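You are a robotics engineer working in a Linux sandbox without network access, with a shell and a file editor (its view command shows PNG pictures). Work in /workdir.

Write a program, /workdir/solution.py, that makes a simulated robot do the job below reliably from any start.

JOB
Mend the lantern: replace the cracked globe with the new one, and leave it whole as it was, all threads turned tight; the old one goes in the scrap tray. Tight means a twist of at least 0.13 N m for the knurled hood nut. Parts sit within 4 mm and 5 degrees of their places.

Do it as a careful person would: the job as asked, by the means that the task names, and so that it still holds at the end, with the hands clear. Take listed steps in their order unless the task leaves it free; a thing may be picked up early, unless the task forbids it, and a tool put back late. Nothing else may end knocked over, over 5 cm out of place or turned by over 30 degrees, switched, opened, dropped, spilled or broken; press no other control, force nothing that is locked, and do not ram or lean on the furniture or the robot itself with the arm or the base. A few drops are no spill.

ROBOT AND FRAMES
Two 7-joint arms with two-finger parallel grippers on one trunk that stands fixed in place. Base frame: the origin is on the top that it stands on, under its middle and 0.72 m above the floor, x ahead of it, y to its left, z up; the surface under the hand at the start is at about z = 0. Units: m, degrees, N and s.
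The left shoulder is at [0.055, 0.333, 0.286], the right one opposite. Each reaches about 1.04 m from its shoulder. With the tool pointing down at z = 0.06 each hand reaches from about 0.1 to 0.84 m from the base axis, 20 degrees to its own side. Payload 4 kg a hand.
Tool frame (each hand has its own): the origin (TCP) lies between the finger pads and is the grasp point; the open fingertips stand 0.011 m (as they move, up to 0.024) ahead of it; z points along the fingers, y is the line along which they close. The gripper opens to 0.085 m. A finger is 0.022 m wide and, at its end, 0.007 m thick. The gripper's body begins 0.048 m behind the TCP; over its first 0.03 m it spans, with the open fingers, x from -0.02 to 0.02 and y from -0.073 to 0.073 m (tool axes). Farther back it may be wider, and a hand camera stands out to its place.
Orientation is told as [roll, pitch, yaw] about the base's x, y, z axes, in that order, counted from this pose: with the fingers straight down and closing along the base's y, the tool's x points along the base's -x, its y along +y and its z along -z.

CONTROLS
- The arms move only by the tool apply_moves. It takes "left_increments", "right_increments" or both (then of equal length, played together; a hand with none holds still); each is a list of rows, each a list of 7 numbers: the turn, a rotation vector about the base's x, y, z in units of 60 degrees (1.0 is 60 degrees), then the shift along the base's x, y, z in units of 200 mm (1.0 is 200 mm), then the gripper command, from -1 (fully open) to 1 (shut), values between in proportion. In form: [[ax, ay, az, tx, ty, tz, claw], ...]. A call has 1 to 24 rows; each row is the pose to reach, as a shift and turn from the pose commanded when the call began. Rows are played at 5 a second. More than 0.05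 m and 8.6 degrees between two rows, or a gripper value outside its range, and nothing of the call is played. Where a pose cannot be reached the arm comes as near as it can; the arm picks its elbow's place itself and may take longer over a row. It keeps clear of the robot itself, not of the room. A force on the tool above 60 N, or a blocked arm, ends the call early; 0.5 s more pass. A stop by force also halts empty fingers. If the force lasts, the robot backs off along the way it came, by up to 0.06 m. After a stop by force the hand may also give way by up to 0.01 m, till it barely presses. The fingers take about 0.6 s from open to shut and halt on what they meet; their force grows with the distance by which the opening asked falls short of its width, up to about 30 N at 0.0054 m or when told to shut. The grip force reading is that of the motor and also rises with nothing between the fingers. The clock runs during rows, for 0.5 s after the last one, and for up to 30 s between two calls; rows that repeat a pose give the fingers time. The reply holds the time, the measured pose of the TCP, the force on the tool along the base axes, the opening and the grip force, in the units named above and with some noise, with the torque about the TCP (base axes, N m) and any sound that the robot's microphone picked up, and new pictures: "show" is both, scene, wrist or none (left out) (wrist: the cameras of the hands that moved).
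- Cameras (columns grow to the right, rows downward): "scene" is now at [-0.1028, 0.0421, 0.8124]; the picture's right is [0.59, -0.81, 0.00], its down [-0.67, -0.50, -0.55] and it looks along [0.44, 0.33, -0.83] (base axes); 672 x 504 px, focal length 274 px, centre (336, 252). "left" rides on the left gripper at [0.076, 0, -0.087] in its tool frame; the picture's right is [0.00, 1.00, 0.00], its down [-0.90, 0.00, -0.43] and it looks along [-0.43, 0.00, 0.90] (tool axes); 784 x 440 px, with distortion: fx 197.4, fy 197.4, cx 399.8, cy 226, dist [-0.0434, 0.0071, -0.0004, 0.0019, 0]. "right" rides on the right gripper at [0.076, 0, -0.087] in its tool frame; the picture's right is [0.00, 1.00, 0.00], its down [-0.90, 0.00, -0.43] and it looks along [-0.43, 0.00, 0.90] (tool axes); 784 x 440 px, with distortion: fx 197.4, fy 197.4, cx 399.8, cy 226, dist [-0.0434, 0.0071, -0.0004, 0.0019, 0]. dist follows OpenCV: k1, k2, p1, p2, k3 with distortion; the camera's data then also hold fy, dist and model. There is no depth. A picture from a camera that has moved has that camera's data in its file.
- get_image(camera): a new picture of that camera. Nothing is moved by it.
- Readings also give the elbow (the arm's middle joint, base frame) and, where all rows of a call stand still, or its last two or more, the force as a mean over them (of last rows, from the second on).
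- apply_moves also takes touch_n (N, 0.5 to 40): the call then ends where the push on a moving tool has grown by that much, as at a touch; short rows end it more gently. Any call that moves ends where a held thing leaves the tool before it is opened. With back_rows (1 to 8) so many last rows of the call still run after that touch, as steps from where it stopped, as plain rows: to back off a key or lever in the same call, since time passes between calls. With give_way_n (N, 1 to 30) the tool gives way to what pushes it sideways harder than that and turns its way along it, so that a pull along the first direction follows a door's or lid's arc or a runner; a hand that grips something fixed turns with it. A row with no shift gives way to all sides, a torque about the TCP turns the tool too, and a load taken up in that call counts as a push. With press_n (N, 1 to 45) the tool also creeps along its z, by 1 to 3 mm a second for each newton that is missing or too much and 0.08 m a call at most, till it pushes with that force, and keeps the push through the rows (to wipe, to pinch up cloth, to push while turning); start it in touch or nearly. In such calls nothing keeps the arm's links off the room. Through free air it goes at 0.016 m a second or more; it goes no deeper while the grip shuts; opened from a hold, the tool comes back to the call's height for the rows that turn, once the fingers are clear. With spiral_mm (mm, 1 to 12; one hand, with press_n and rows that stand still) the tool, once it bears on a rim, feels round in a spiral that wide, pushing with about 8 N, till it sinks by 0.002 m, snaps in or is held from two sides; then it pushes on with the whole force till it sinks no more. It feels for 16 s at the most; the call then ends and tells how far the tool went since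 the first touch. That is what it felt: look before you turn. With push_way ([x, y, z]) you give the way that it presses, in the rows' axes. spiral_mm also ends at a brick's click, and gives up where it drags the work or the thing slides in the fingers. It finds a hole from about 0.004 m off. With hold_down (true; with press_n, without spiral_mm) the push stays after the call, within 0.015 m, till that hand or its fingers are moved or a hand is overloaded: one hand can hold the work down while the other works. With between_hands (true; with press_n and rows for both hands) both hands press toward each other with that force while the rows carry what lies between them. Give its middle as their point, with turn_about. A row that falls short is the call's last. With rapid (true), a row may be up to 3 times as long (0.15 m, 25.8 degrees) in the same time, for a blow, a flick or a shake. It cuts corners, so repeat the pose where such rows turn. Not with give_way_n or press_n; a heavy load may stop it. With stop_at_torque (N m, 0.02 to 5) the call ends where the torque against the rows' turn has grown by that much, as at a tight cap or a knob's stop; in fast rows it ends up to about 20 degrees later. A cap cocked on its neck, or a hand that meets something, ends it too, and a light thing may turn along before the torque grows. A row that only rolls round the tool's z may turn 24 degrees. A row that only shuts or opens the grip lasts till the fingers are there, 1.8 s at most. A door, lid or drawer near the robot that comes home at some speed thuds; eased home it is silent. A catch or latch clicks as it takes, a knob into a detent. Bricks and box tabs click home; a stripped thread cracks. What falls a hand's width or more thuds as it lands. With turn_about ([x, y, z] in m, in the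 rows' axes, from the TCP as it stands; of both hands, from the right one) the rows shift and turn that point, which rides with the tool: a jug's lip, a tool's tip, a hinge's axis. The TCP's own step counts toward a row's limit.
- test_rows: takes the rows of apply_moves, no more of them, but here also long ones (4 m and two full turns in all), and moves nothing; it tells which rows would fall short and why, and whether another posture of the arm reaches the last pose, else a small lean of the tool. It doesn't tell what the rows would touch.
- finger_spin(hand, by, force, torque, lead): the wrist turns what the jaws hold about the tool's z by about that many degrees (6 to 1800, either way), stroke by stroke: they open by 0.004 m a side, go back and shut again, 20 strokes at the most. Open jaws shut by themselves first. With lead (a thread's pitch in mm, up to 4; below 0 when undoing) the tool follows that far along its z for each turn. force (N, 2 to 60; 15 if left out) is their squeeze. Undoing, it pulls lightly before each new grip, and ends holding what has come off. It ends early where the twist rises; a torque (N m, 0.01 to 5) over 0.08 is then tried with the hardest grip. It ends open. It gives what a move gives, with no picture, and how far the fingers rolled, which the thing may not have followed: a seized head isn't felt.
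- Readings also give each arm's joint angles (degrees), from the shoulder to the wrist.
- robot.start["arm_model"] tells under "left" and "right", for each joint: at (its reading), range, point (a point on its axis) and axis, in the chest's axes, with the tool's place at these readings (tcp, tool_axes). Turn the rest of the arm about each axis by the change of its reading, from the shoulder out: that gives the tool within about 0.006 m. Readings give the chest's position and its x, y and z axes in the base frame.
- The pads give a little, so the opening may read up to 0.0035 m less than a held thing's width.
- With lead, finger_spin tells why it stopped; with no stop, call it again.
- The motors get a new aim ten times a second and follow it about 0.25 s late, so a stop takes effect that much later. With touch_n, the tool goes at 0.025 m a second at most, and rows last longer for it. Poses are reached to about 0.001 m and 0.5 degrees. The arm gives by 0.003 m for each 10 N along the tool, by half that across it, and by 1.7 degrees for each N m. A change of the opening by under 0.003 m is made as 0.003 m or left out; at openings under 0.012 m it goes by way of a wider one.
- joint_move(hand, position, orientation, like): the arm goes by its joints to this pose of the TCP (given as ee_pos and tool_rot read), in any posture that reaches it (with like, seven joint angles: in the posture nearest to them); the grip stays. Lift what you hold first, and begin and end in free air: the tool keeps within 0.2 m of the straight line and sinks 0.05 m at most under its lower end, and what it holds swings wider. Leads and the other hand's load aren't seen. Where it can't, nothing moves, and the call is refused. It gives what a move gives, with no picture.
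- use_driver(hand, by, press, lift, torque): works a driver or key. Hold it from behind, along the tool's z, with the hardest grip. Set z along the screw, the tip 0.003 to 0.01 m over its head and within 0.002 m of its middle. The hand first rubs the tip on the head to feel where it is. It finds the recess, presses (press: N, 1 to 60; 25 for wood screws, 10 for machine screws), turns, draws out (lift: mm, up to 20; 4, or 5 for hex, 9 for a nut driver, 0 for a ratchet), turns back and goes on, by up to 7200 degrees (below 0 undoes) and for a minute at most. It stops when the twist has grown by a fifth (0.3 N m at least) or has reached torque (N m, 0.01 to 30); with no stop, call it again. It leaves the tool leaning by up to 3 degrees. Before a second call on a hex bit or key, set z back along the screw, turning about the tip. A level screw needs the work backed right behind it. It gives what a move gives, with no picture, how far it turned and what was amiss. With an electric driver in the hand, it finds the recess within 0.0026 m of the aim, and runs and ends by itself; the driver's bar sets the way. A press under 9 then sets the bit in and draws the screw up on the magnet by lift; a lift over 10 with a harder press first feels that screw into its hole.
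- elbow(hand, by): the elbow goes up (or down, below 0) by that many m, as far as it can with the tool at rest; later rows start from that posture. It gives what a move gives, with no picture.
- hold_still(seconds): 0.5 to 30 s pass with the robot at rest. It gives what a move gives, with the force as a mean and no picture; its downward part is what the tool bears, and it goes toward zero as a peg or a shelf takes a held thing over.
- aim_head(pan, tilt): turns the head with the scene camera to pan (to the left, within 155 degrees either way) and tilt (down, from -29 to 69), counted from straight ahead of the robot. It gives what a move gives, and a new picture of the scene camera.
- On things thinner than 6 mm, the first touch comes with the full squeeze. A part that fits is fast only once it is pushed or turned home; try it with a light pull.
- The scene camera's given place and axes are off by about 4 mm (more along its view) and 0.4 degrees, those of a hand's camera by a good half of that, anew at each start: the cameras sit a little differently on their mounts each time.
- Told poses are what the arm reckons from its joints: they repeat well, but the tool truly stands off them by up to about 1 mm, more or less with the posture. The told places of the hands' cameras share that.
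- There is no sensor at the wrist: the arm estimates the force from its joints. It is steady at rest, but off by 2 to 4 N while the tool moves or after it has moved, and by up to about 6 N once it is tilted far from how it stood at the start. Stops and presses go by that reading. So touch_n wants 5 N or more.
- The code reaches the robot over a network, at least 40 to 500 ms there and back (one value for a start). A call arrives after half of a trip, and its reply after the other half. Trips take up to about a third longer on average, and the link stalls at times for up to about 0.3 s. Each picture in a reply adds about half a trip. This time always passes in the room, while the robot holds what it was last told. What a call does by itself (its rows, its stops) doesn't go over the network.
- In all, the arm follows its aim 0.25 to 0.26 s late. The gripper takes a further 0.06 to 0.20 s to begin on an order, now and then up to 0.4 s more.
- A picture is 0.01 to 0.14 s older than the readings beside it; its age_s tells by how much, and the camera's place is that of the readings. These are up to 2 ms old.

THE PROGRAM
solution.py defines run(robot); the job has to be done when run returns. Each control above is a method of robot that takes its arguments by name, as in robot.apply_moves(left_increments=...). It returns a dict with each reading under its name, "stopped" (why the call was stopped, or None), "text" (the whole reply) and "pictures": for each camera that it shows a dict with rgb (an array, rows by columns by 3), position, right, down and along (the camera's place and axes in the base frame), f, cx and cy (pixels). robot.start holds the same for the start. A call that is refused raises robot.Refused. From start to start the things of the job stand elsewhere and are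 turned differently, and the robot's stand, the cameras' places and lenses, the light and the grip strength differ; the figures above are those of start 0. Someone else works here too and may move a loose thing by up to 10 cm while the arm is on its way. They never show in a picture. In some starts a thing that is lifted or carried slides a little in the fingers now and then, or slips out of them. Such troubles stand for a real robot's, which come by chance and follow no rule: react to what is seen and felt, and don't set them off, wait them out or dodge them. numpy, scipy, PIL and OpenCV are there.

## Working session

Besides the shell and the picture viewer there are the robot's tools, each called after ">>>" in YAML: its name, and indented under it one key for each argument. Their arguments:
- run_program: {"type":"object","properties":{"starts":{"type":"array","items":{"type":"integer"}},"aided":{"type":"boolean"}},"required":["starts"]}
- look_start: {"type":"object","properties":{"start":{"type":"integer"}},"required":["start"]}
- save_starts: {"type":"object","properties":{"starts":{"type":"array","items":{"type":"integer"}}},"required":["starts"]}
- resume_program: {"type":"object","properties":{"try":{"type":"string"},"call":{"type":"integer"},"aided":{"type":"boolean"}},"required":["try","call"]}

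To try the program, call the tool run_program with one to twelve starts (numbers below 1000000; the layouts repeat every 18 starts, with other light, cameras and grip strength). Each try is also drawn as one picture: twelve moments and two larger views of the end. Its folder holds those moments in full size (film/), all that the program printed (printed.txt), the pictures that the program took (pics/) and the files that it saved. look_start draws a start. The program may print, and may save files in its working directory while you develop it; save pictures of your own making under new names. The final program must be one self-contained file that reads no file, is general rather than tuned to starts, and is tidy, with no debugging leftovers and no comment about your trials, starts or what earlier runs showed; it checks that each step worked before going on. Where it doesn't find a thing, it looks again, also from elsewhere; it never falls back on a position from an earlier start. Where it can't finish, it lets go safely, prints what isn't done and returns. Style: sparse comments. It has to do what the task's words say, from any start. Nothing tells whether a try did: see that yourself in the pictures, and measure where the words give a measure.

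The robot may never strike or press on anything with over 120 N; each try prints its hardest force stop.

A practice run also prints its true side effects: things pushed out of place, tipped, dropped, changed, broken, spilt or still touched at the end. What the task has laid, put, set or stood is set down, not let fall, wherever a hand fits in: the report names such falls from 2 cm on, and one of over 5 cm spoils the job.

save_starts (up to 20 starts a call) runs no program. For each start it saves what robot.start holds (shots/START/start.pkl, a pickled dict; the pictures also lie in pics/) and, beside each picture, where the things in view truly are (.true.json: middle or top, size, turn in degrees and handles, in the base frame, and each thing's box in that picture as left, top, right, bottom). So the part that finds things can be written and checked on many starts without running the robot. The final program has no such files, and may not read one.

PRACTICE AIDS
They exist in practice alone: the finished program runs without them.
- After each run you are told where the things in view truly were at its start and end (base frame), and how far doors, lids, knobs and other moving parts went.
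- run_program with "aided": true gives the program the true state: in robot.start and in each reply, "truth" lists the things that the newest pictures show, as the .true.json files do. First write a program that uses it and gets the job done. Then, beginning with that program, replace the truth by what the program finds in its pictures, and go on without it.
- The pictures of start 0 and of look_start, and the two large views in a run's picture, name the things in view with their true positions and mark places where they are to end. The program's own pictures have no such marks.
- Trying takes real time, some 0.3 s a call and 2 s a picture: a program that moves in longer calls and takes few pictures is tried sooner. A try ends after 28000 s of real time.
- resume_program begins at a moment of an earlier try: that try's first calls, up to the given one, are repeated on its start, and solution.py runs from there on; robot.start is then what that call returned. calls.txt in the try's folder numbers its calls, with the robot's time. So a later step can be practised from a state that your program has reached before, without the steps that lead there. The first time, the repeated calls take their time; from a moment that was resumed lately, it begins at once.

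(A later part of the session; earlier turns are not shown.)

View /workdir/pics/m0.png

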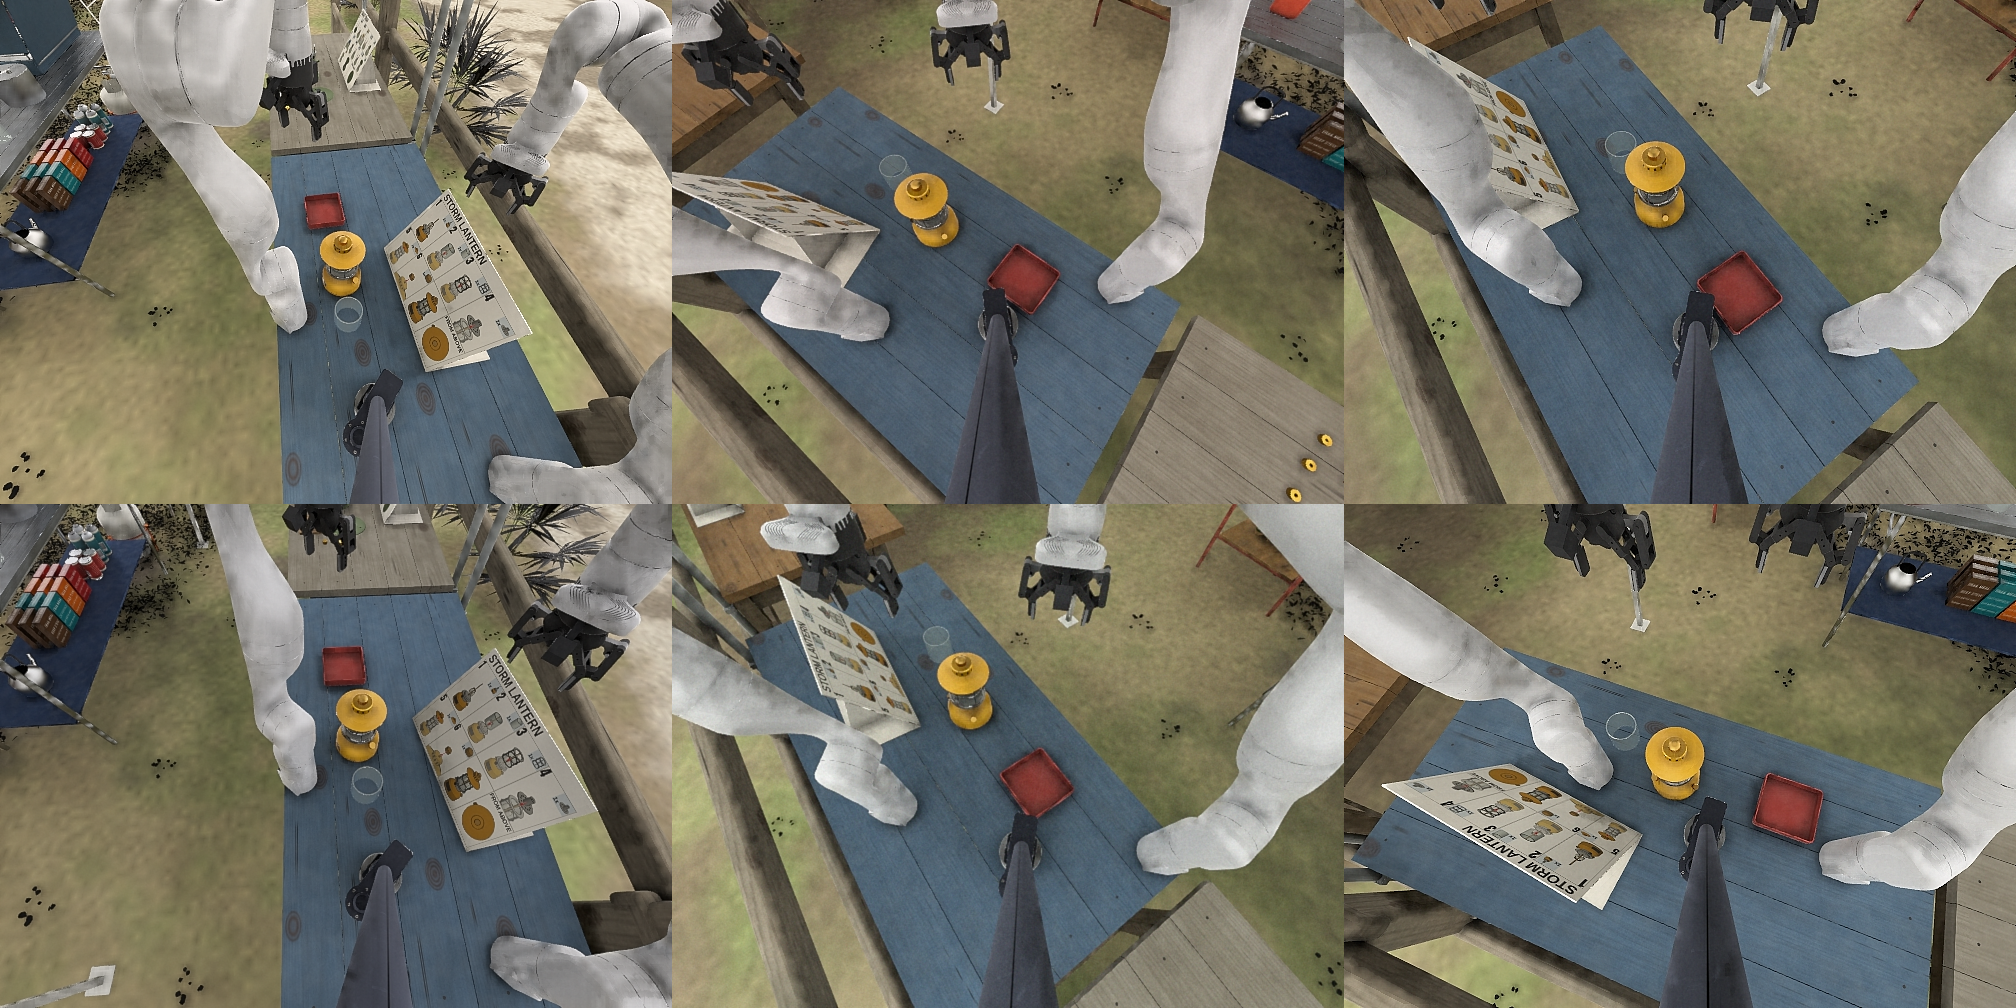

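View /workdir/pics/m1.png

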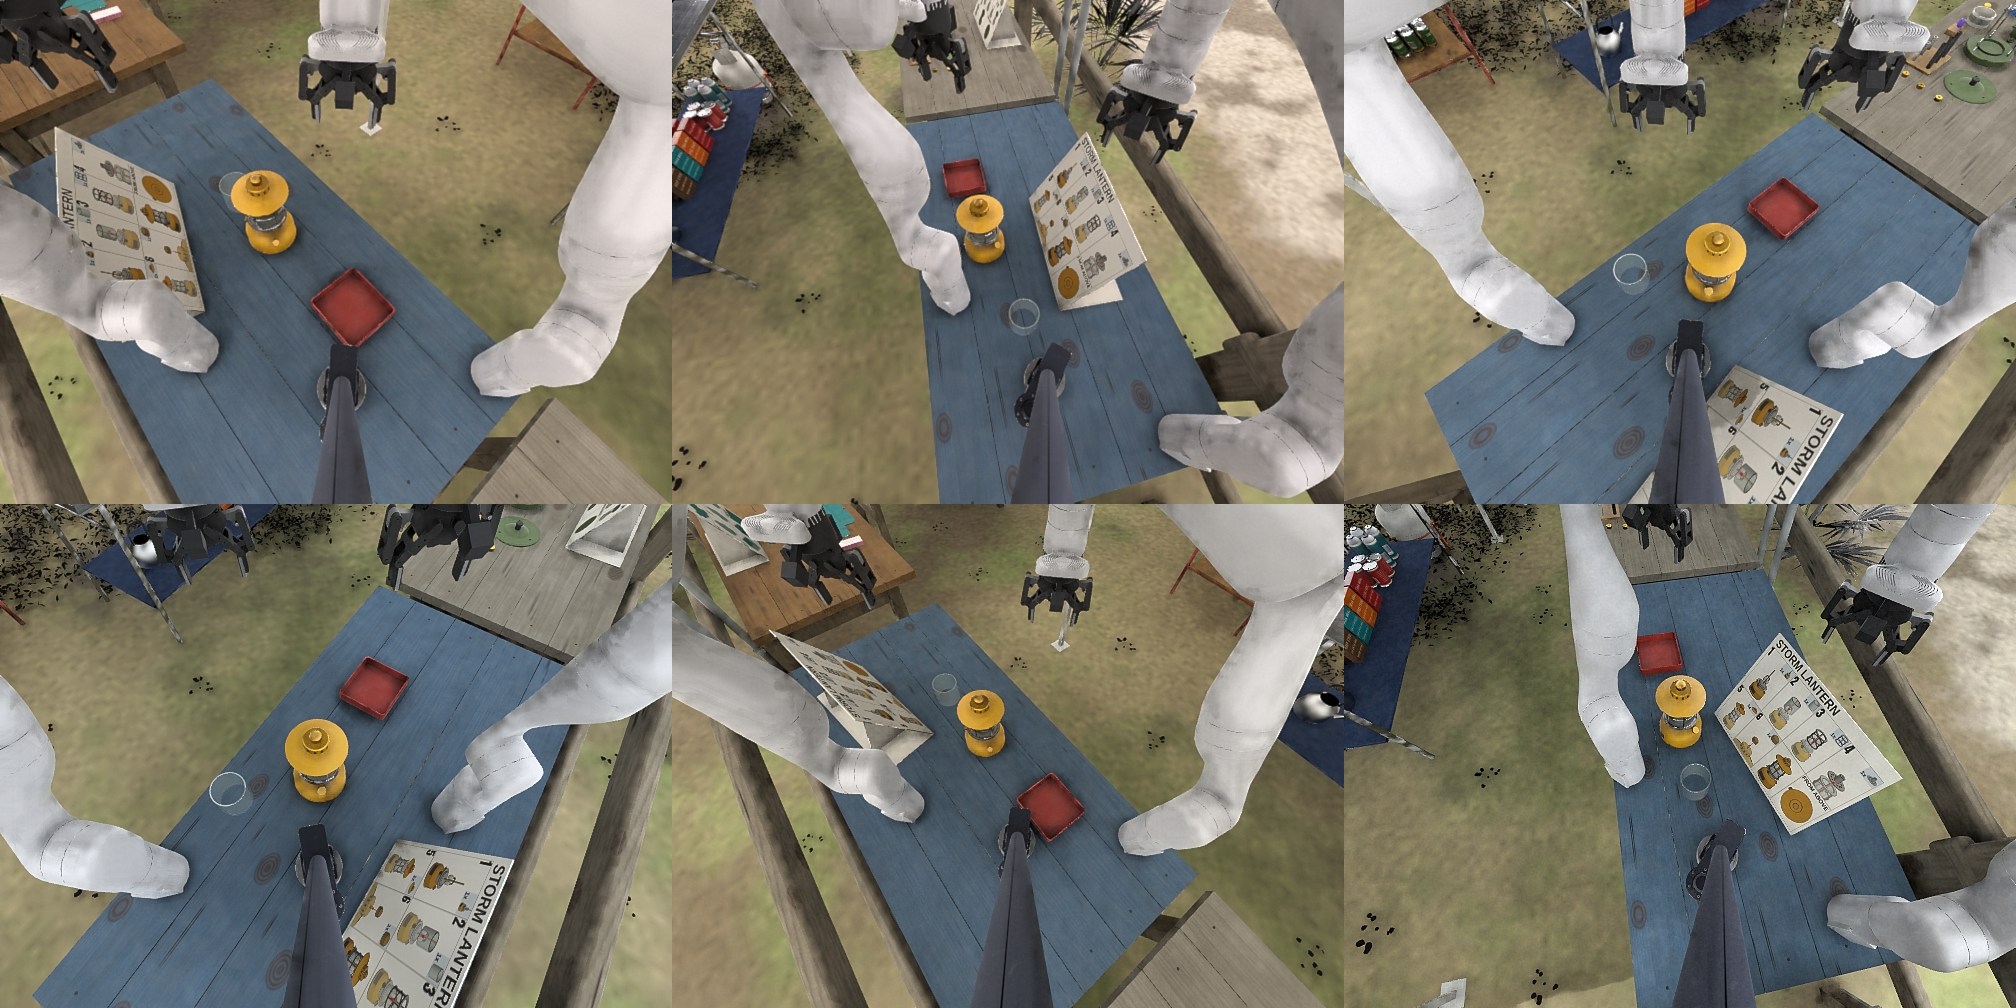

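View /workdir/pics/m2.png

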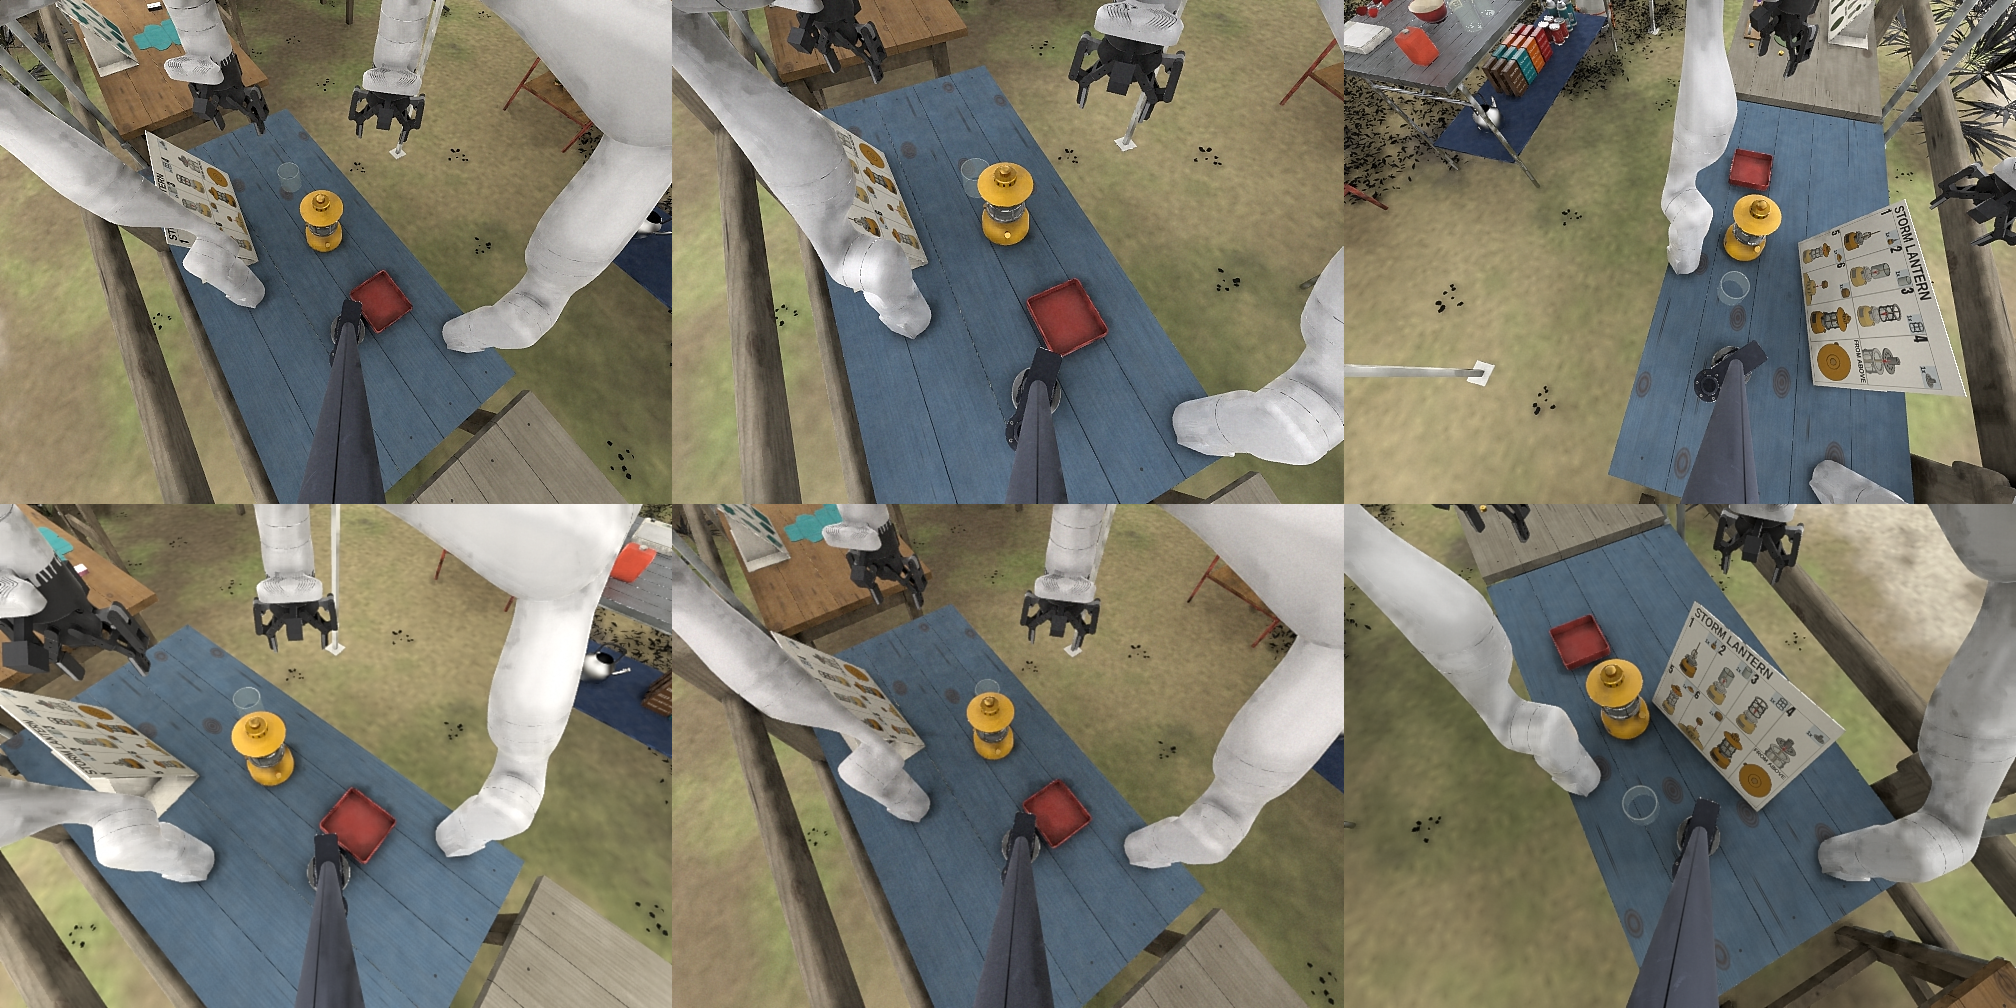

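```bash
cd /workdir; mkdir -p dev; cat > dev/base.py <<'EOF'
import numpy as np, cv2, pickle
from scipy.spatial.transform import Rotation as Rot
R0 = np.diag([-1.0, 1.0, -1.0])
CAM_AT = np.array([0.076, 0, -0.087])
def rot_of(rpy): return Rot.from_euler('xyz', rpy, degrees=True).as_matrix() @ R0
def rpy_of(R): return Rot.from_matrix(R @ R0.T).as_euler('xyz', degrees=True)
def down(yaw, pitch=0): return rot_of([0, pitch, yaw])
def claw(w): return float(np.clip(1 - 2 * w / 0.085, -1, 1))
class Arm:
    def __init__(s, robot, side, st):
        s.robot, s.side, s.st = robot, side, st
        s.sync(); s.g = claw(s.width)
    def sync(s):
        s.p, s.R = s.pos.copy(), s.rot.copy()
    def rd(s, k): return s.st['last'][s.side + '_' + k]
    pos = property(lambda s: np.array(s.rd('ee_pos')))
    rot = property(lambda s: rot_of(s.rd('tool_rot')))
    width = property(lambda s: s.rd('grip_width'))
    force = property(lambda s: np.array(s.rd('force')))
    def log(s, tag):
        r = s.st['last']
        print(f"[{r['time']:.1f}] {tag} {s.side[0]} p={s.rd('ee_pos')} r={s.rd('tool_rot')} F={s.rd('force')} T={s.rd('torque')} w={s.width} gf={s.rd('gripper_force')} q={s.rd('joint angles')} stop={r['stopped']}")
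        ex = [l for l in r['text'].split('\n') if not l.startswith(('left_', 'right_', 'time', 'chest', 'head', 'truth'))]
        if ex: print('     ', ex)
    def move(s, p=None, R=None, w=None, step=0.04, turn=8, hold=0, tag='move', **kw):
        p = s.p if p is None else np.array(p, float); R = s.R if R is None else R
        if w is not None: s.g = claw(w)
        while True:
            d = p - s.p; rv = Rot.from_matrix(R @ s.R.T).as_rotvec(degrees=True)
            n = max(1, int(np.ceil(max(np.linalg.norm(d) / step, np.linalg.norm(rv) / turn))))
            m = min(n, 24 - hold)
            rows = [[*map(float, rv * k / n / 60), *map(float, d * k / n / 0.2), s.g] for k in range(1, m + 1)]
            if m == n: rows += [rows[-1]] * hold
            r = s.st['last'] = s.robot.apply_moves(**{s.side + '_increments': rows}, **kw)
            s.log(tag)
            if r['stopped']:
                s.sync(); return r
            s.p = s.p + d * m / n; s.R = Rot.from_rotvec(rv * m / n, degrees=True).as_matrix() @ s.R
            if m == n: return r
    def grip(s, w, **kw): return s.move(w=w, tag=f'grip{w}', **kw)
    def jump(s, p, R, like=None):
        kw = {} if like is None else dict(like=[float(x) for x in like])
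        s.st['last'] = s.robot.joint_move(hand=s.side, position=[float(x) for x in p], orientation=[float(x) for x in rpy_of(R)], **kw)
        s.log('jump'); s.p, s.R = np.array(p, float), R
    def look(s, name=None, cam=None):
        cam = cam or s.side
        r = s.robot.get_image(camera=cam)
        pic = r['pictures'][cam]
        if name:
            pickle.dump(dict(pic=pic, truth=r.get('truth'), p=s.pos, R=s.rot), open(name + '.pkl', 'wb'))
        return r
def cam_pose(eye, target):
    d = np.array(target, float) - eye
    yaw = np.degrees(np.arctan2(d[1], d[0])); off = np.degrees(np.arctan2(np.hypot(d[0], d[1]), -d[2]))
    R = down(yaw, -(off - 25.5))
    return np.array(eye) - R @ CAM_AT, R
EOF
cat > dev/e1.py <<'EOF'
def run(robot):
    st = dict(last=robot.start)
    L = Arm(robot, 'left', st); Rr = Arm(robot, 'right', st)
    print(robot.start.get('truth'))
    print([a for a in dir(robot) if not a.startswith('_')])
    L.move([0.30, 0.15, 0.42], down(-43))
    p, R = cam_pose([0.22, 0.155, 0.33], [0.37, 0.014, 0.16]); print(p)
    L.move(p, R); r = L.look('leaf0'); print(r.keys(), r['text'])
    for k, o in enumerate((-0.11, 0.0, 0.11)):
        u = np.array([0.68, 0.73, 0]) * o
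        p, R = cam_pose(np.array([0.25, 0.125, 0.30]) + u, np.array([0.385, 0.0, 0.19]) + u)
        L.move(p, R); L.look(f'leaf{k+1}')
    L.move([0.30, 0.2, 0.42], down(-43))
    L.move([0.255, 0.283, 0.33], down(-90)); L.look('top0')
    L.move([0.255, 0.283, 0.27], down(-90)); L.look('top1')
    L.move([0.36, 0.40, 0.33], down(-135))
    L.move([0.35, 0.39, 0.2], down(-135)); L.look('side0')
    L.move([0.33, 0.368, 0.12], down(-135)); L.look('side1')
    L.move([0.36, 0.40, 0.33], down(-135))
EOF
cat dev/base.py dev/e1.py > solution.py
```

```text
(no output)
```

>>> run_program:
  starts: [0]
  aided: true

```text
start 0: the program ran to its end; ended at 25 s after 20 calls; force stops 0; side effects: none; picture: runs/002_start0/film.png
truly, at the start (base frame, m): globe middle [0.153, 0.187, 0.039], turned 76.0 degrees; globe guard middle [0.255, 0.283, 0.132], turned -135.0 degrees; lantern hood middle [0.255, 0.283, 0.195], turned -135.0 degrees; knurled hood nut middle [0.255, 0.283, 0.221], turned -135.0 degrees; cracked globe middle [0.255, 0.283, 0.129], turned -135.0 degrees; scrap top [0.453, 0.509, 0.004], turned -135.0 degrees; lantern leaflet middle [0.37, 0.014, 0.133], turned -133.0 degrees
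truly, at the end (base frame, m): globe middle [0.153, 0.187, 0.039], turned 76.0 degrees; globe guard middle [0.255, 0.283, 0.132], turned -135.0 degrees; lantern hood middle [0.255, 0.283, 0.195], turned -135.0 degrees; knurled hood nut middle [0.255, 0.283, 0.221], turned -135.0 degrees; cracked globe middle [0.255, 0.283, 0.129], turned -135.0 degrees; scrap top [0.453, 0.509, 0.004], turned -135.0 degrees; lantern leaflet middle [0.37, 0.014, 0.133], turned -133.0 degrees; storm lantern middle [0.256, 0.285, 0.11], turned -135.0 degrees; scrap tray middle [0.453, 0.509, 0.015], turned -135.0 degrees
[0.5, -33.5, -42.9] F=[-0.6, 0.4, -0.8] T=[-0.03, -0.2, -0.12] w=0.0853 gf=0.1 q=[-36.3, -36.9, -71.0, 123.6, -54.6, 43.9, -146.2] stop=None
      ["left joints allow a turn about the tool's z of: [360.0, -40.0]"]
[7.9] move l p=[0.3318, 0.0498, 0.2694] r=[0.0, -33.6, -42.9] F=[-2.6, 0.3, 2.1] T=[-0.18, -0.5, -0.2] w=0.0853 gf=0.1 q=[-42.2, -21.2, -66.6, 128.4, -50.9, 36.0, -129.6] stop=None
      ["left joints allow a turn about the tool's z of: [360.0, -60.0]"]
[9.7] move l p=[0.4068, 0.1297, 0.2697] r=[0.0, -33.6, -43.0] F=[-0.7, -1.7, 0.0] T=[0.11, -0.07, 0.13] w=0.0853 gf=0.0 q=[-54.0, -5.0, -67.9, 126.2, -40.4, 31.2, -121.5] stop=None
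      ["left joints allow a turn about the tool's z of: [300.0, -80.0]"]
[12.2] move l p=[0.3003, 0.2003, 0.4203] r=[0.0, -0.4, -42.6] F=[-0.8, -0.6, 0.5] T=[-0.01, -0.24, -0.19] w=0.0853 gf=0.0 q=[-54.8, -14.4, -60.8, 89.8, -12.8, 96.8, -144.3] stop=None
      ["left joints allow a turn about the tool's z of: [330.0, -70.0]"]
[14.2] move l p=[0.2544, 0.2826, 0.3291] r=[-0.1, -0.3, -89.9] F=[0.3, -1.3, -0.6] T=[0.22, -0.14, 0.06] w=0.0853 gf=0.0 q=[-34.3, -18.3, -31.0, 114.1, -9.7, 82.0, -84.1] stop=None
      ["left joints allow a turn about the tool's z of: [360.0, -170.0]"]
[15.9] move l p=[0.2546, 0.283, 0.2696] r=[-0.2, -0.2, -89.7] F=[-0.7, 0.3, 1.8] T=[-0.17, -0.42, -0.15] w=0.0853 gf=0.0 q=[-34.5, -15.2, -34.9, 123.5, -9.4, 69.6, -86.3] stop=None
      ["left joints allow a turn about the tool's z of: [280.0, -180.0]"]
[18.4] move l p=[0.3602, 0.4002, 0.3293] r=[-0.1, -0.1, -135.1] F=[-0.7, 0.0, -1.8] T=[-0.06, -0.43, -0.09] w=0.0853 gf=0.1 q=[-33.7, 0.9, -20.5, 101.6, 0.3, 77.7, -31.8] stop=None
      ["left joints allow a turn about the tool's z of: [200.0, -140.0]"]
[20.0] move l p=[0.3492, 0.3898, 0.1993] r=[-0.1, 0.0, -135.1] F=[-0.9, 0.3, 0.3] T=[-0.35, -0.2, -0.08] w=0.0853 gf=0.0 q=[-30.5, 7.7, -20.8, 121.0, 3.6, 51.8, -37.3] stop=None
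      ["left joints allow a turn about the tool's z of: [300.0, -140.0]"]
[22.1] move l p=[0.3291, 0.3677, 0.1195] r=[-0.1, 0.1, -135.0] F=[0.6, -0.8, 0.3] T=[0.14, 0.02, 0.15] w=0.0853 gf=0.0 q=[-26.5, 15.7, -22.1, 132.7, 11.0, 33.2, -49.1] stop=None
      ["left joints allow a turn about the tool's z of: [310.0, -210.0]"]
[24.5] move l p=[0.3595, 0.3995, 0.3301] r=[0.1, 0.2, -135.0] F=[0.1, -0.8, -0.2] T=[-0.05, -0.16, -0.08] w=0.0853 gf=0.0 q=[-33.7, 0.5, -20.5, 101.8, 0.2, 77.5, -31.8] stop=None
      ["left joints allow a turn about the tool's z of: [200.0, -140.0]"]
```

```bash
cd /workdir; ls runs runs/002_start0 runs/002_start0/*/; head -c 3500 runs/002_start0/printed.txt; cat runs/002_start0/calls.txt | cut -c1-200
```

```text
runs:
002_start0

runs/002_start0:
calls.txt
film
film.png
leaf0.pkl
leaf1.pkl
leaf2.pkl
leaf3.pkl
pics
printed.txt
side0.pkl
side1.pkl
solution.py
top0.pkl
top1.pkl

runs/002_start0/film/:
00_0s.png
01_0s.png
02_6s.png
03_6s.png
04_12s.png
05_12s.png
06_18s.png
07_18s.png
08_25s.png
09_25s.png
10_25s.png
11_25s.png

runs/002_start0/pics/:
000_left.json
000_left.png
000_right.json
000_right.png
000_scene.json
000_scene.png
003_left.json
003_left.png
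006_left.json
006_left.png
008_left.json
008_left.png
010_left.json
010_left.png
014_left.json
014_left.png
016_left.json
016_left.png
020_left.json
020_left.png
022_left.json
022_left.png
[{'name': 'globe', 'centre': [0.153, 0.187, 0.039], 'size': [0.081, 0.081, 0.078], 'yaw': 76.0, 'tilt': 0, 'foot_top_z': [0.0, 0.078]}, {'name': 'globe guard', 'centre': [0.255, 0.283, 0.132], 'size': [0.094, 0.094, 0.083], 'yaw': -135.0, 'tilt': 0, 'foot_top_z': [0.09, 0.173]}, {'name': 'lantern hood', 'centre': [0.255, 0.283, 0.195], 'size': [0.128, 0.128, 0.036], 'yaw': -135.0, 'tilt': 0, 'foot_top_z': [0.177, 0.213]}, {'name': 'knurled hood nut', 'centre': [0.255, 0.283, 0.221], 'size': [0.024, 0.024, 0.016], 'yaw': -135.0, 'tilt': 0, 'foot_top_z': [0.213, 0.229]}, {'name': 'cracked globe', 'centre': [0.255, 0.283, 0.129], 'size': [0.081, 0.081, 0.078], 'yaw': -135.0, 'tilt': 0, 'foot_top_z': [0.09, 0.168]}, {'name': 'scrap', 'top': [0.453, 0.509, 0.004], 'size': [0.144, 0.134], 'yaw': -135.0}, {'name': 'lantern leaflet', 'centre': [0.37, 0.014, 0.133], 'size': [0.42, 0.193, 0.265], 'yaw': -133.0, 'tilt': 0, 'foot_top_z': [0.0, 0.265]}]
['Refused', 'start']
[2.3] move l p=[0.2992, 0.1495, 0.42] r=[0.2, 0.2, -42.8] F=[-2.2, -0.8, 0.4] T=[-0.03, -0.56, -0.09] w=0.0853 gf=0.1 q=[-36.3, -1.0, -70.4, 86.1, -0.7, 94.4, -171.3] stop=None
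      ["left joints allow a turn about the tool's z of: [340.0, -60.0]"]
[0.29694823 0.08266867 0.28317961]
[4.0] move l p=[0.2965, 0.0827, 0.2836] r=[0.0, -24.9, -43.2] F=[-2.3, -0.6, 0.4] T=[-0.01, -0.37, 0.19] w=0.0853 gf=0.0 q=[-37.6, -25.6, -56.1, 124.2, -39.7, 52.5, -137.0] stop=None
      ["left joints allow a turn about the tool's z of: [360.0, -50.0]"]
dict_keys(['stopped', 'text', 'taken', 'truth', 'pictures']) taken
[6.1] move l p=[0.2564, -0.0312, 0.2687] r=[0.5, -33.5, -42.9] F=[-0.6, 0.4, -0.8] T=[-0.03, -0.2, -0.12] w=0.0853 gf=0.1 q=[-36.3, -36.9, -71.0, 123.6, -54.6, 43.9, -146.2] stop=None
      ["left joints allow a turn about the tool's z of: [360.0, -40.0]"]
[7.9] move l p=[0.3318, 0.0498, 0.2694] r=[0.0, -33.6, -42.9] F=[-2.6, 0.3, 2.1] T=[-0.18, -0.5, -0.2] w=0.0853 gf=0.1 q=[-42.2, -21.2, -66.6, 128.4, -50.9, 36.0, -129.6] stop=None
      ["left joints allow a turn about the tool's z of: [360.0, -60.0]"]
[9.7] move l p=[0.4068, 0.1297, 0.2697] r=[0.0, -33.6, -43.0] F=[-0.7, -1.7, 0.0] T=[0.11, -0.07, 0.13] w=0.0853 gf=0.0 q=[-54.0, -5.0, -67.9, 126.2, -40.4, 31.2, -121.5] stop=None
      ["left joints allow a turn about the tool's z of: [300.0, -80.0]"]
[12.2] move l p=[0.3003, 0.2003, 0.4203] r=[0.0, -0.4, -42.6] F=[-0.8, -0.6, 0.5] T=[-0.01, -0.24, -0.19] w=0.0853 gf=0.0 q=[-54.8, -14.4, -60.8, 89.8, -12.8, 96.8, -144.3] stop=None
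      ["left joints allow a turn about the tool's z of: [330.0, -70.0]"]
[14.2] move l p=[0.2544, 0.2826, 0.3291] r=[-0.1, -0.3, -89.9] F=[0.3, -1.3, -0.6] T=[0.22, -0.14, 0.06] w=0.0853 gf=0.0 q=[-34.3, -18.3, -31.0, 114.1, -9.7, 82.0, -84.1] stop=None
      ["left joints allow a turn about the tool's z of: [360.0, -170.0]"]
[15.9] move l p=[0.2546, 0.283, 0.2696] r=[-0.2, -0.2, -89.7] F=[-0.7, 0.3, 1.8] T=[-0.17, -0.42, -0.15] w=0.0853 gf=0.0 q=[-34.5, -15.2, -34.9, 123.5, -9.4, 69.6, -86.3] stop=None
      ["left joints allow a turn about the tool's z of: [280.0, -180.0]"]
[18.4] move l p=[0.3602, 0.4002, 0.3293] r=[-0.1, -0.1, -135.1] F=[-0.7, 0.0, -1.8] T=[-0.06, -0.43, -0.09] w=0.0853 gf=0.1 q=[-33.7, 0.9, -20.5, 101.6, 0.3, 77.7, -31.8] stop=None
      ["left joints allow a turn about the tool's z of: [200.0, -140.0]"]
[20.0] move l p=[0.3492, 0.3898, 0.1993] r=[-0.1, 0.0, -135.1] F=[-0.9, 0.3, 0.3] T=[-0.35, -0.2, -0.08] w=0.0853 gf=0.0 q=[-30.5,1 2.3 s apply_moves
2 4.0 s apply_moves
3 4.4 s get_image
4 6.1 s apply_moves
5 6.4 s get_image
6 7.9 s apply_moves
7 8.2 s get_image
8 9.7 s apply_moves
9 10.0 s get_image
10 12.2 s apply_moves
11 14.2 s apply_moves
12 14.5 s get_image
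13 15.9 s apply_moves
14 16.2 s get_image
15 18.4 s apply_moves
16 20.0 s apply_moves
17 20.3 s get_image
18 22.1 s apply_moves
19 22.4 s get_image
20 24.5 s apply_moves
```

```bash
cd /workdir; cat > dev/mont.py <<'EOF'
import sys, pickle
from PIL import Image
# mont.py out cols scale [crop l,t,r,b | -] files...
out, cols, sc, crop = sys.argv[1], int(sys.argv[2]), float(sys.argv[3]), sys.argv[4]
ims = []
for f in sys.argv[5:]:
    im = Image.fromarray(pickle.load(open(f, 'rb'))['pic']['rgb']) if f.endswith('.pkl') else Image.open(f).convert('RGB')
    if crop != '-': im = im.crop(tuple(map(int, crop.split(','))))
    ims.append(im.resize((int(im.width * sc), int(im.height * sc)), Image.LANCZOS))
w = max(i.width for i in ims); h = max(i.height for i in ims)
W = Image.new('RGB', (w * cols, h * ((len(ims) + cols - 1) // cols)))
for k, im in enumerate(ims): W.paste(im, (w * (k % cols), h * (k // cols)))
W.save(out)
EOF
R=runs/002_start0; python3 dev/mont.py pics/a.png 2 1.8 130,20,650,400 $R/leaf0.pkl $R/leaf1.pkl $R/leaf2.pkl $R/leaf3.pkl; python3 dev/mont.py pics/b.png 2 2 200,0,600,400 $R/top0.pkl $R/top1.pkl $R/side0.pkl $R/side1.pkl; python3 -c "
from PIL import Image
for n in 'ab': Image.open(f'pics/{n}.png').rotate(180).save(f'pics/{n}.png')"
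```

```text
(no output)
```

View /workdir/pics/a.png

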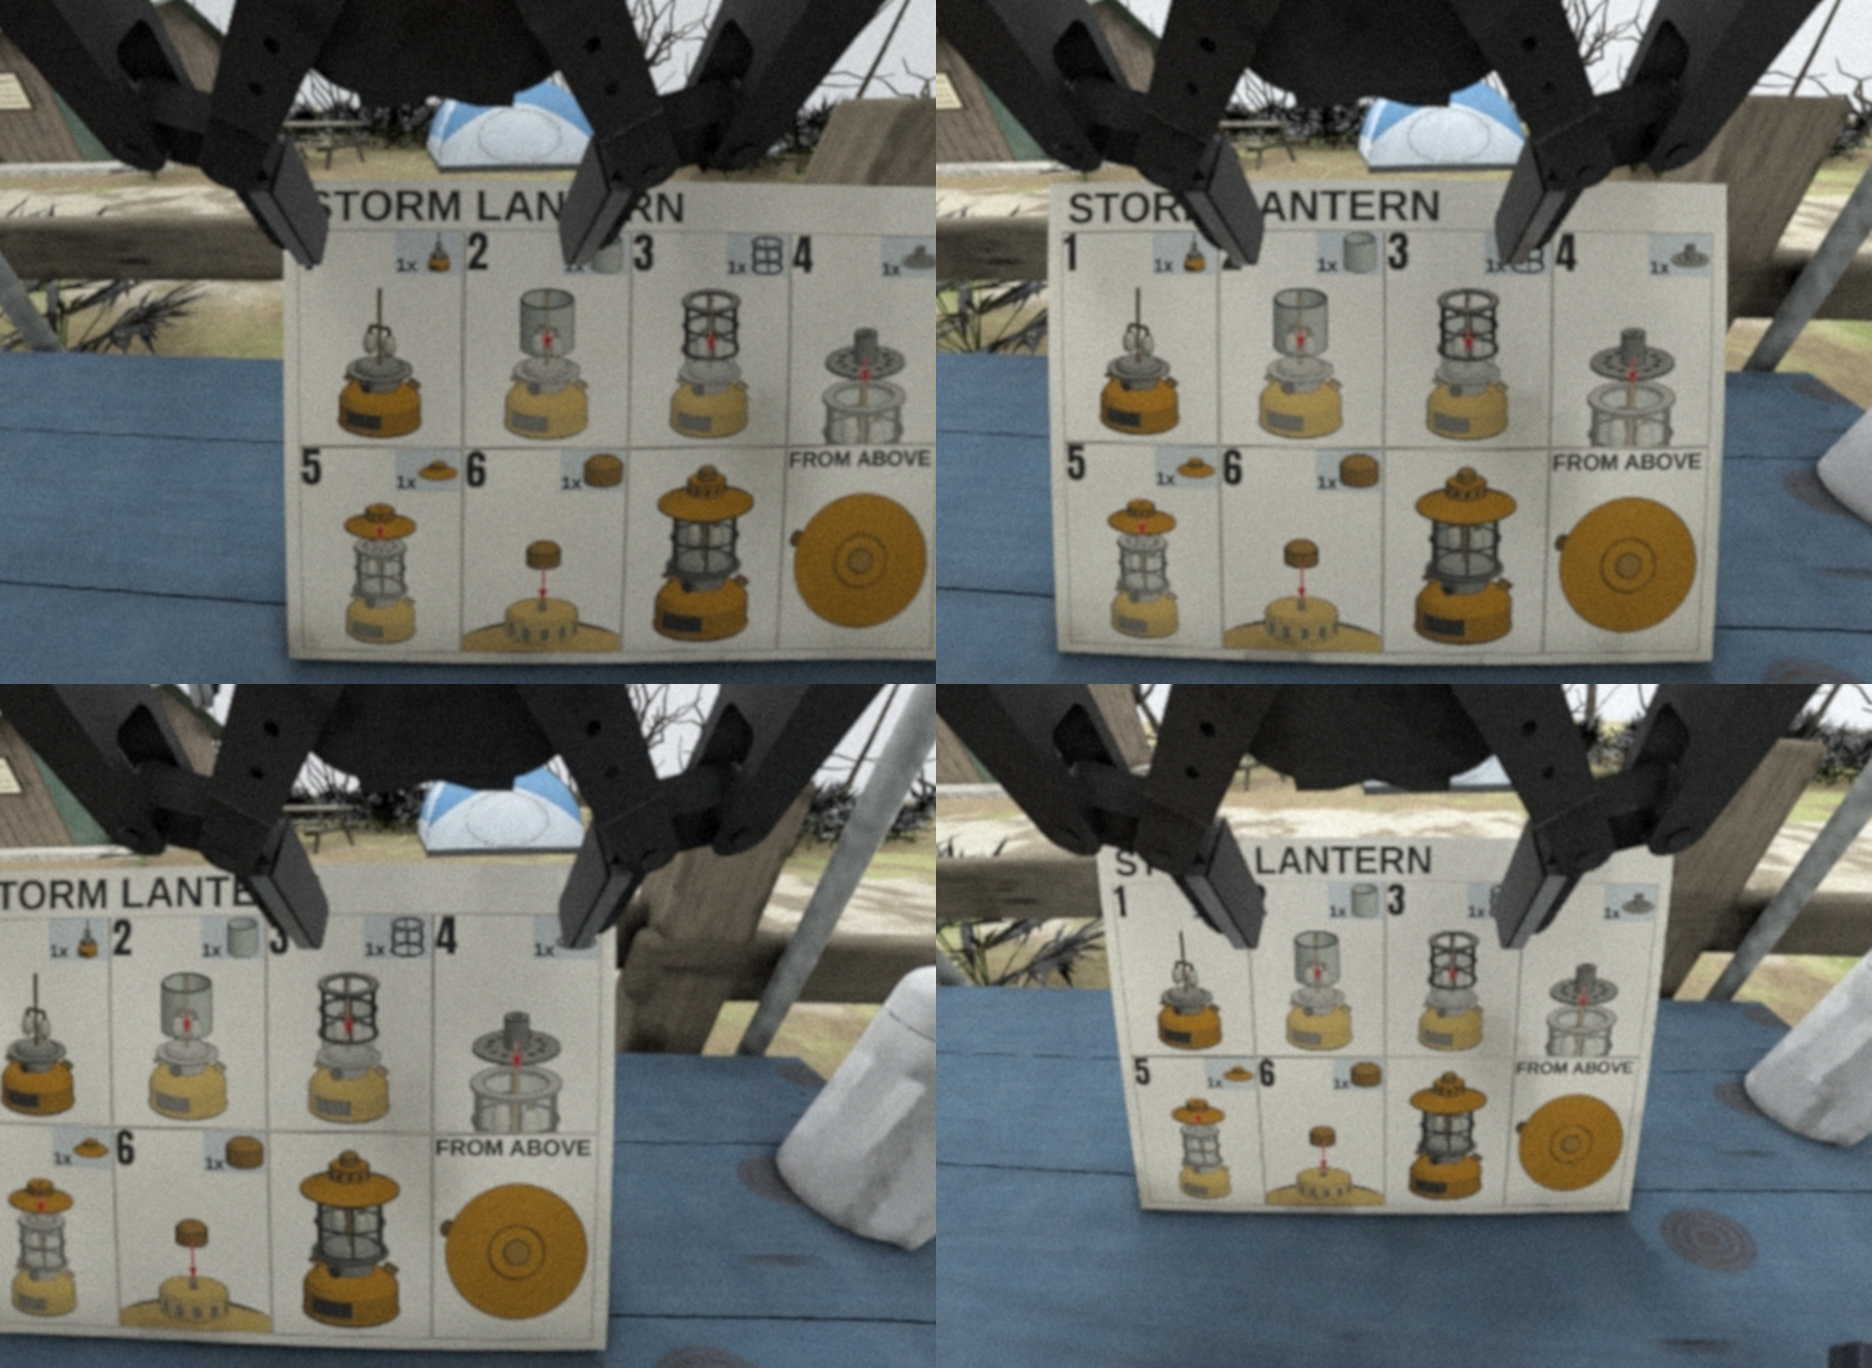

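View /workdir/pics/b.png

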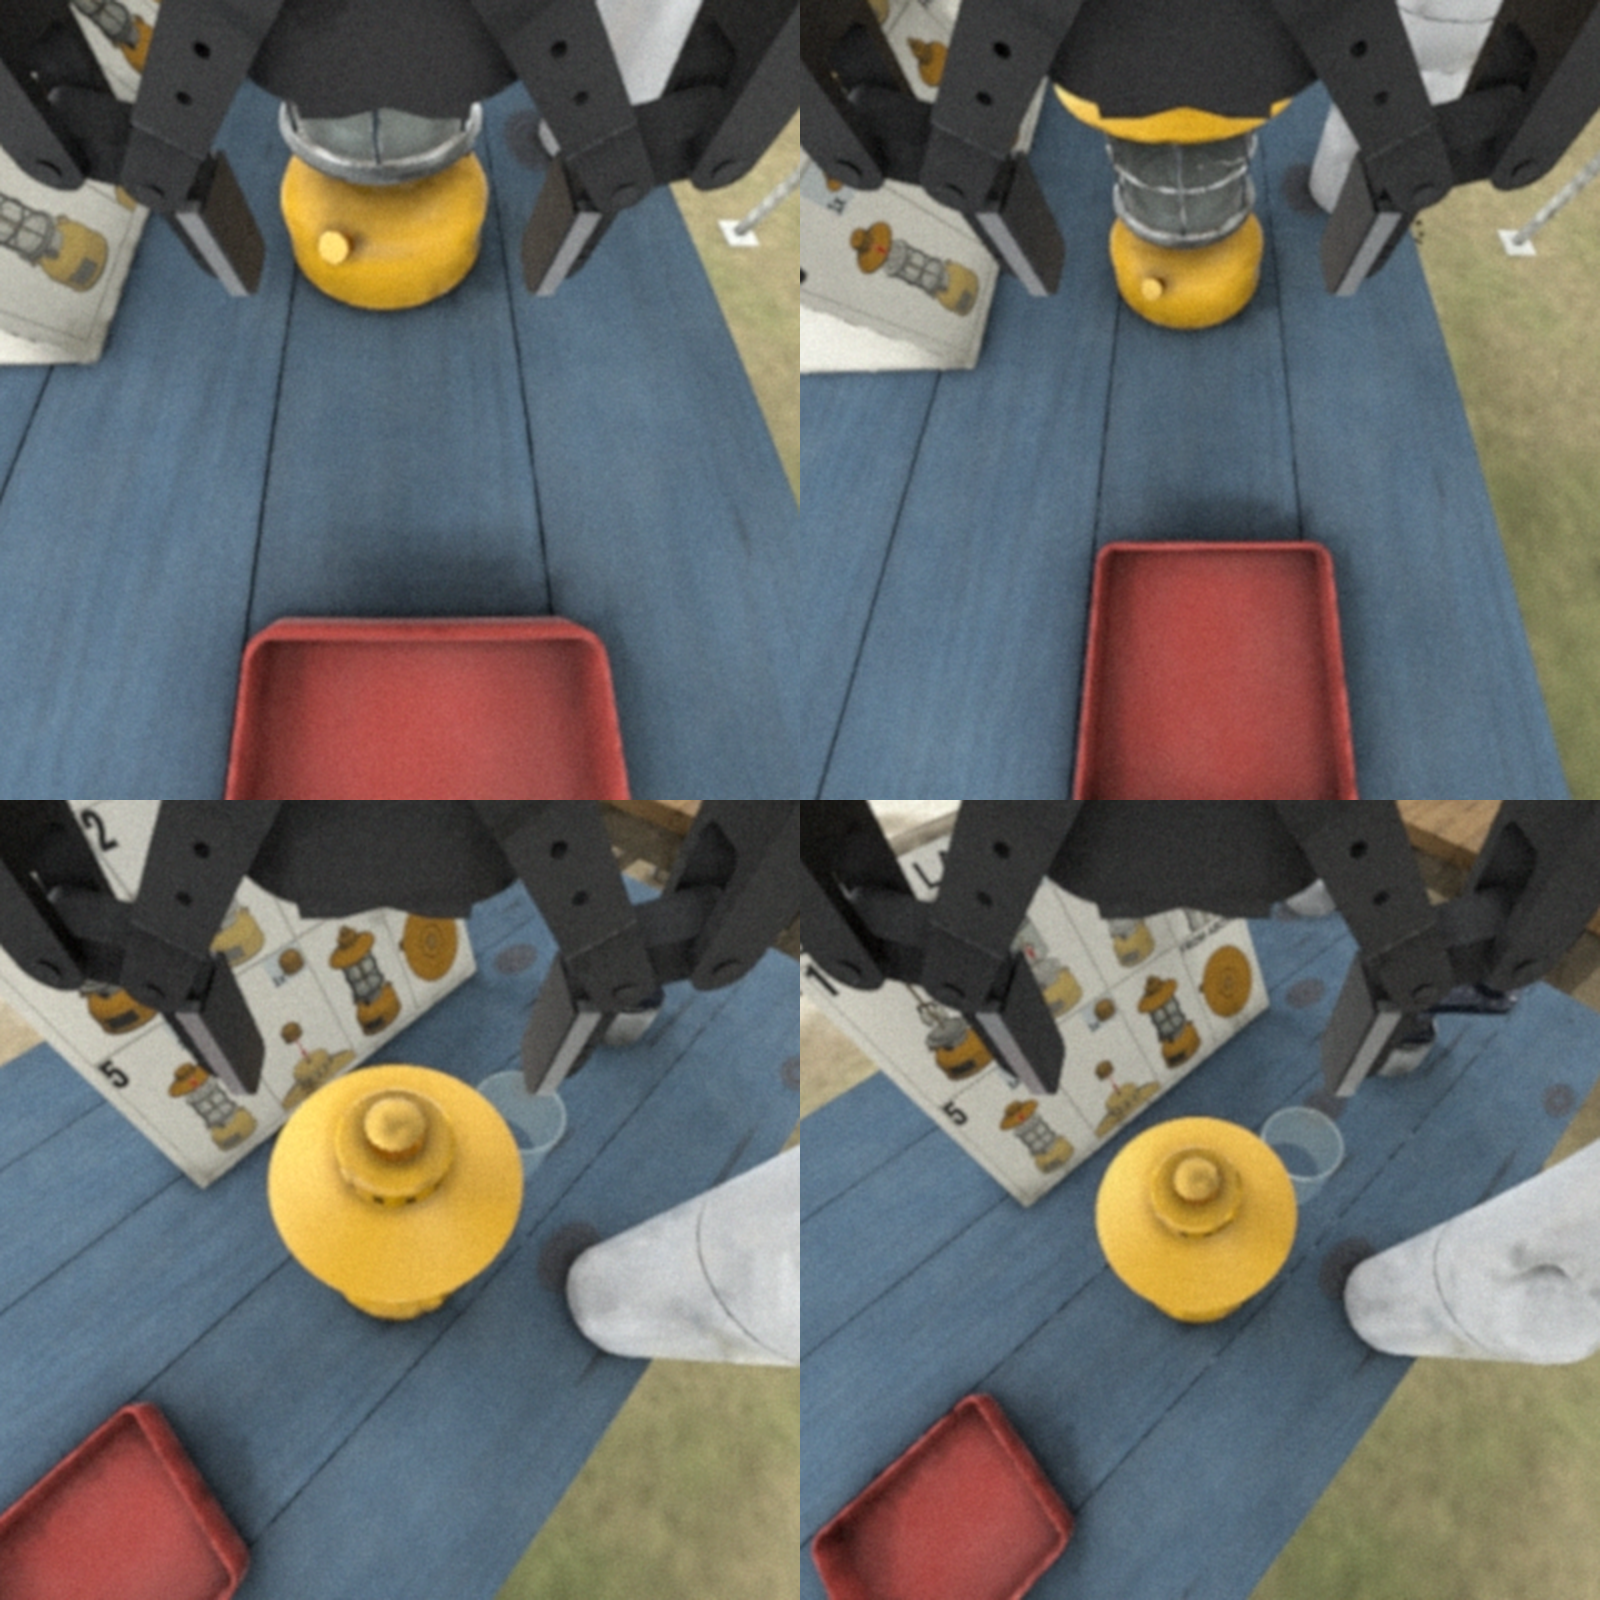

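```bash
cd /workdir
python3 - <<'EOF'
s=open('dev/base.py').read()
s=s.replace("('left_', 'right_', 'time', 'chest', 'head', 'truth')","('left_', 'right_', 'time', 'chest', 'head', 'truth', 'left joints', 'right joints')")
s+='''
def ext(w): return 0.011 + np.sqrt(0.05715**2 - (w / 2 - 0.0054)**2) - 0.0435
def tr(r, skip=('leaflet', 'scrap')):
    for t in r.get('truth') or []:
        if not any(k in t['name'] for k in skip): print('    T', {k: v for k, v in t.items() if k != 'box'})
'''
open('dev/base.py','w').write(s)
EOF
cat > dev/e2.py <<'EOF'
def run(robot):
    st = dict(last=robot.start)
    L = Arm(robot, 'left', st)
    C = np.array([0.255, 0.283]); ex = np.array([-.7071, -.7071]); ey = np.array([.7071, -.7071])
    loc = lambda a, b: C + a * ex + b * ey
    P = loc(-0.16, -0.08)
    L.move([*P, 0.3], down(-90)); 
    for w in (0.085, 0.05, 0.024):
        L.move([*P, 0.04], w=w, hold=3)
        L.move([*P, 0.0], touch_n=6, step=0.002); print('ext', w, ext(w))
        L.move([*P, 0.04])
    L.move([*P, 0.3]); L.move([*C, 0.3], w=0.04)
    L.move([*C, 0.2395], step=0.02); L.look('nut0')
    L.grip(0.0); L.look('nut1')
    for k in range(3):
        st['last'] = r = robot.finger_spin(hand='left', by=-720, force=25, lead=-1.0); L.log('spin'); L.sync()
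        tr(L.look(f'nut{k+2}'))
        if 'off' in r['text']: break
EOF
cat dev/base.py dev/e2.py > solution.py
```

```text
(no output)
```

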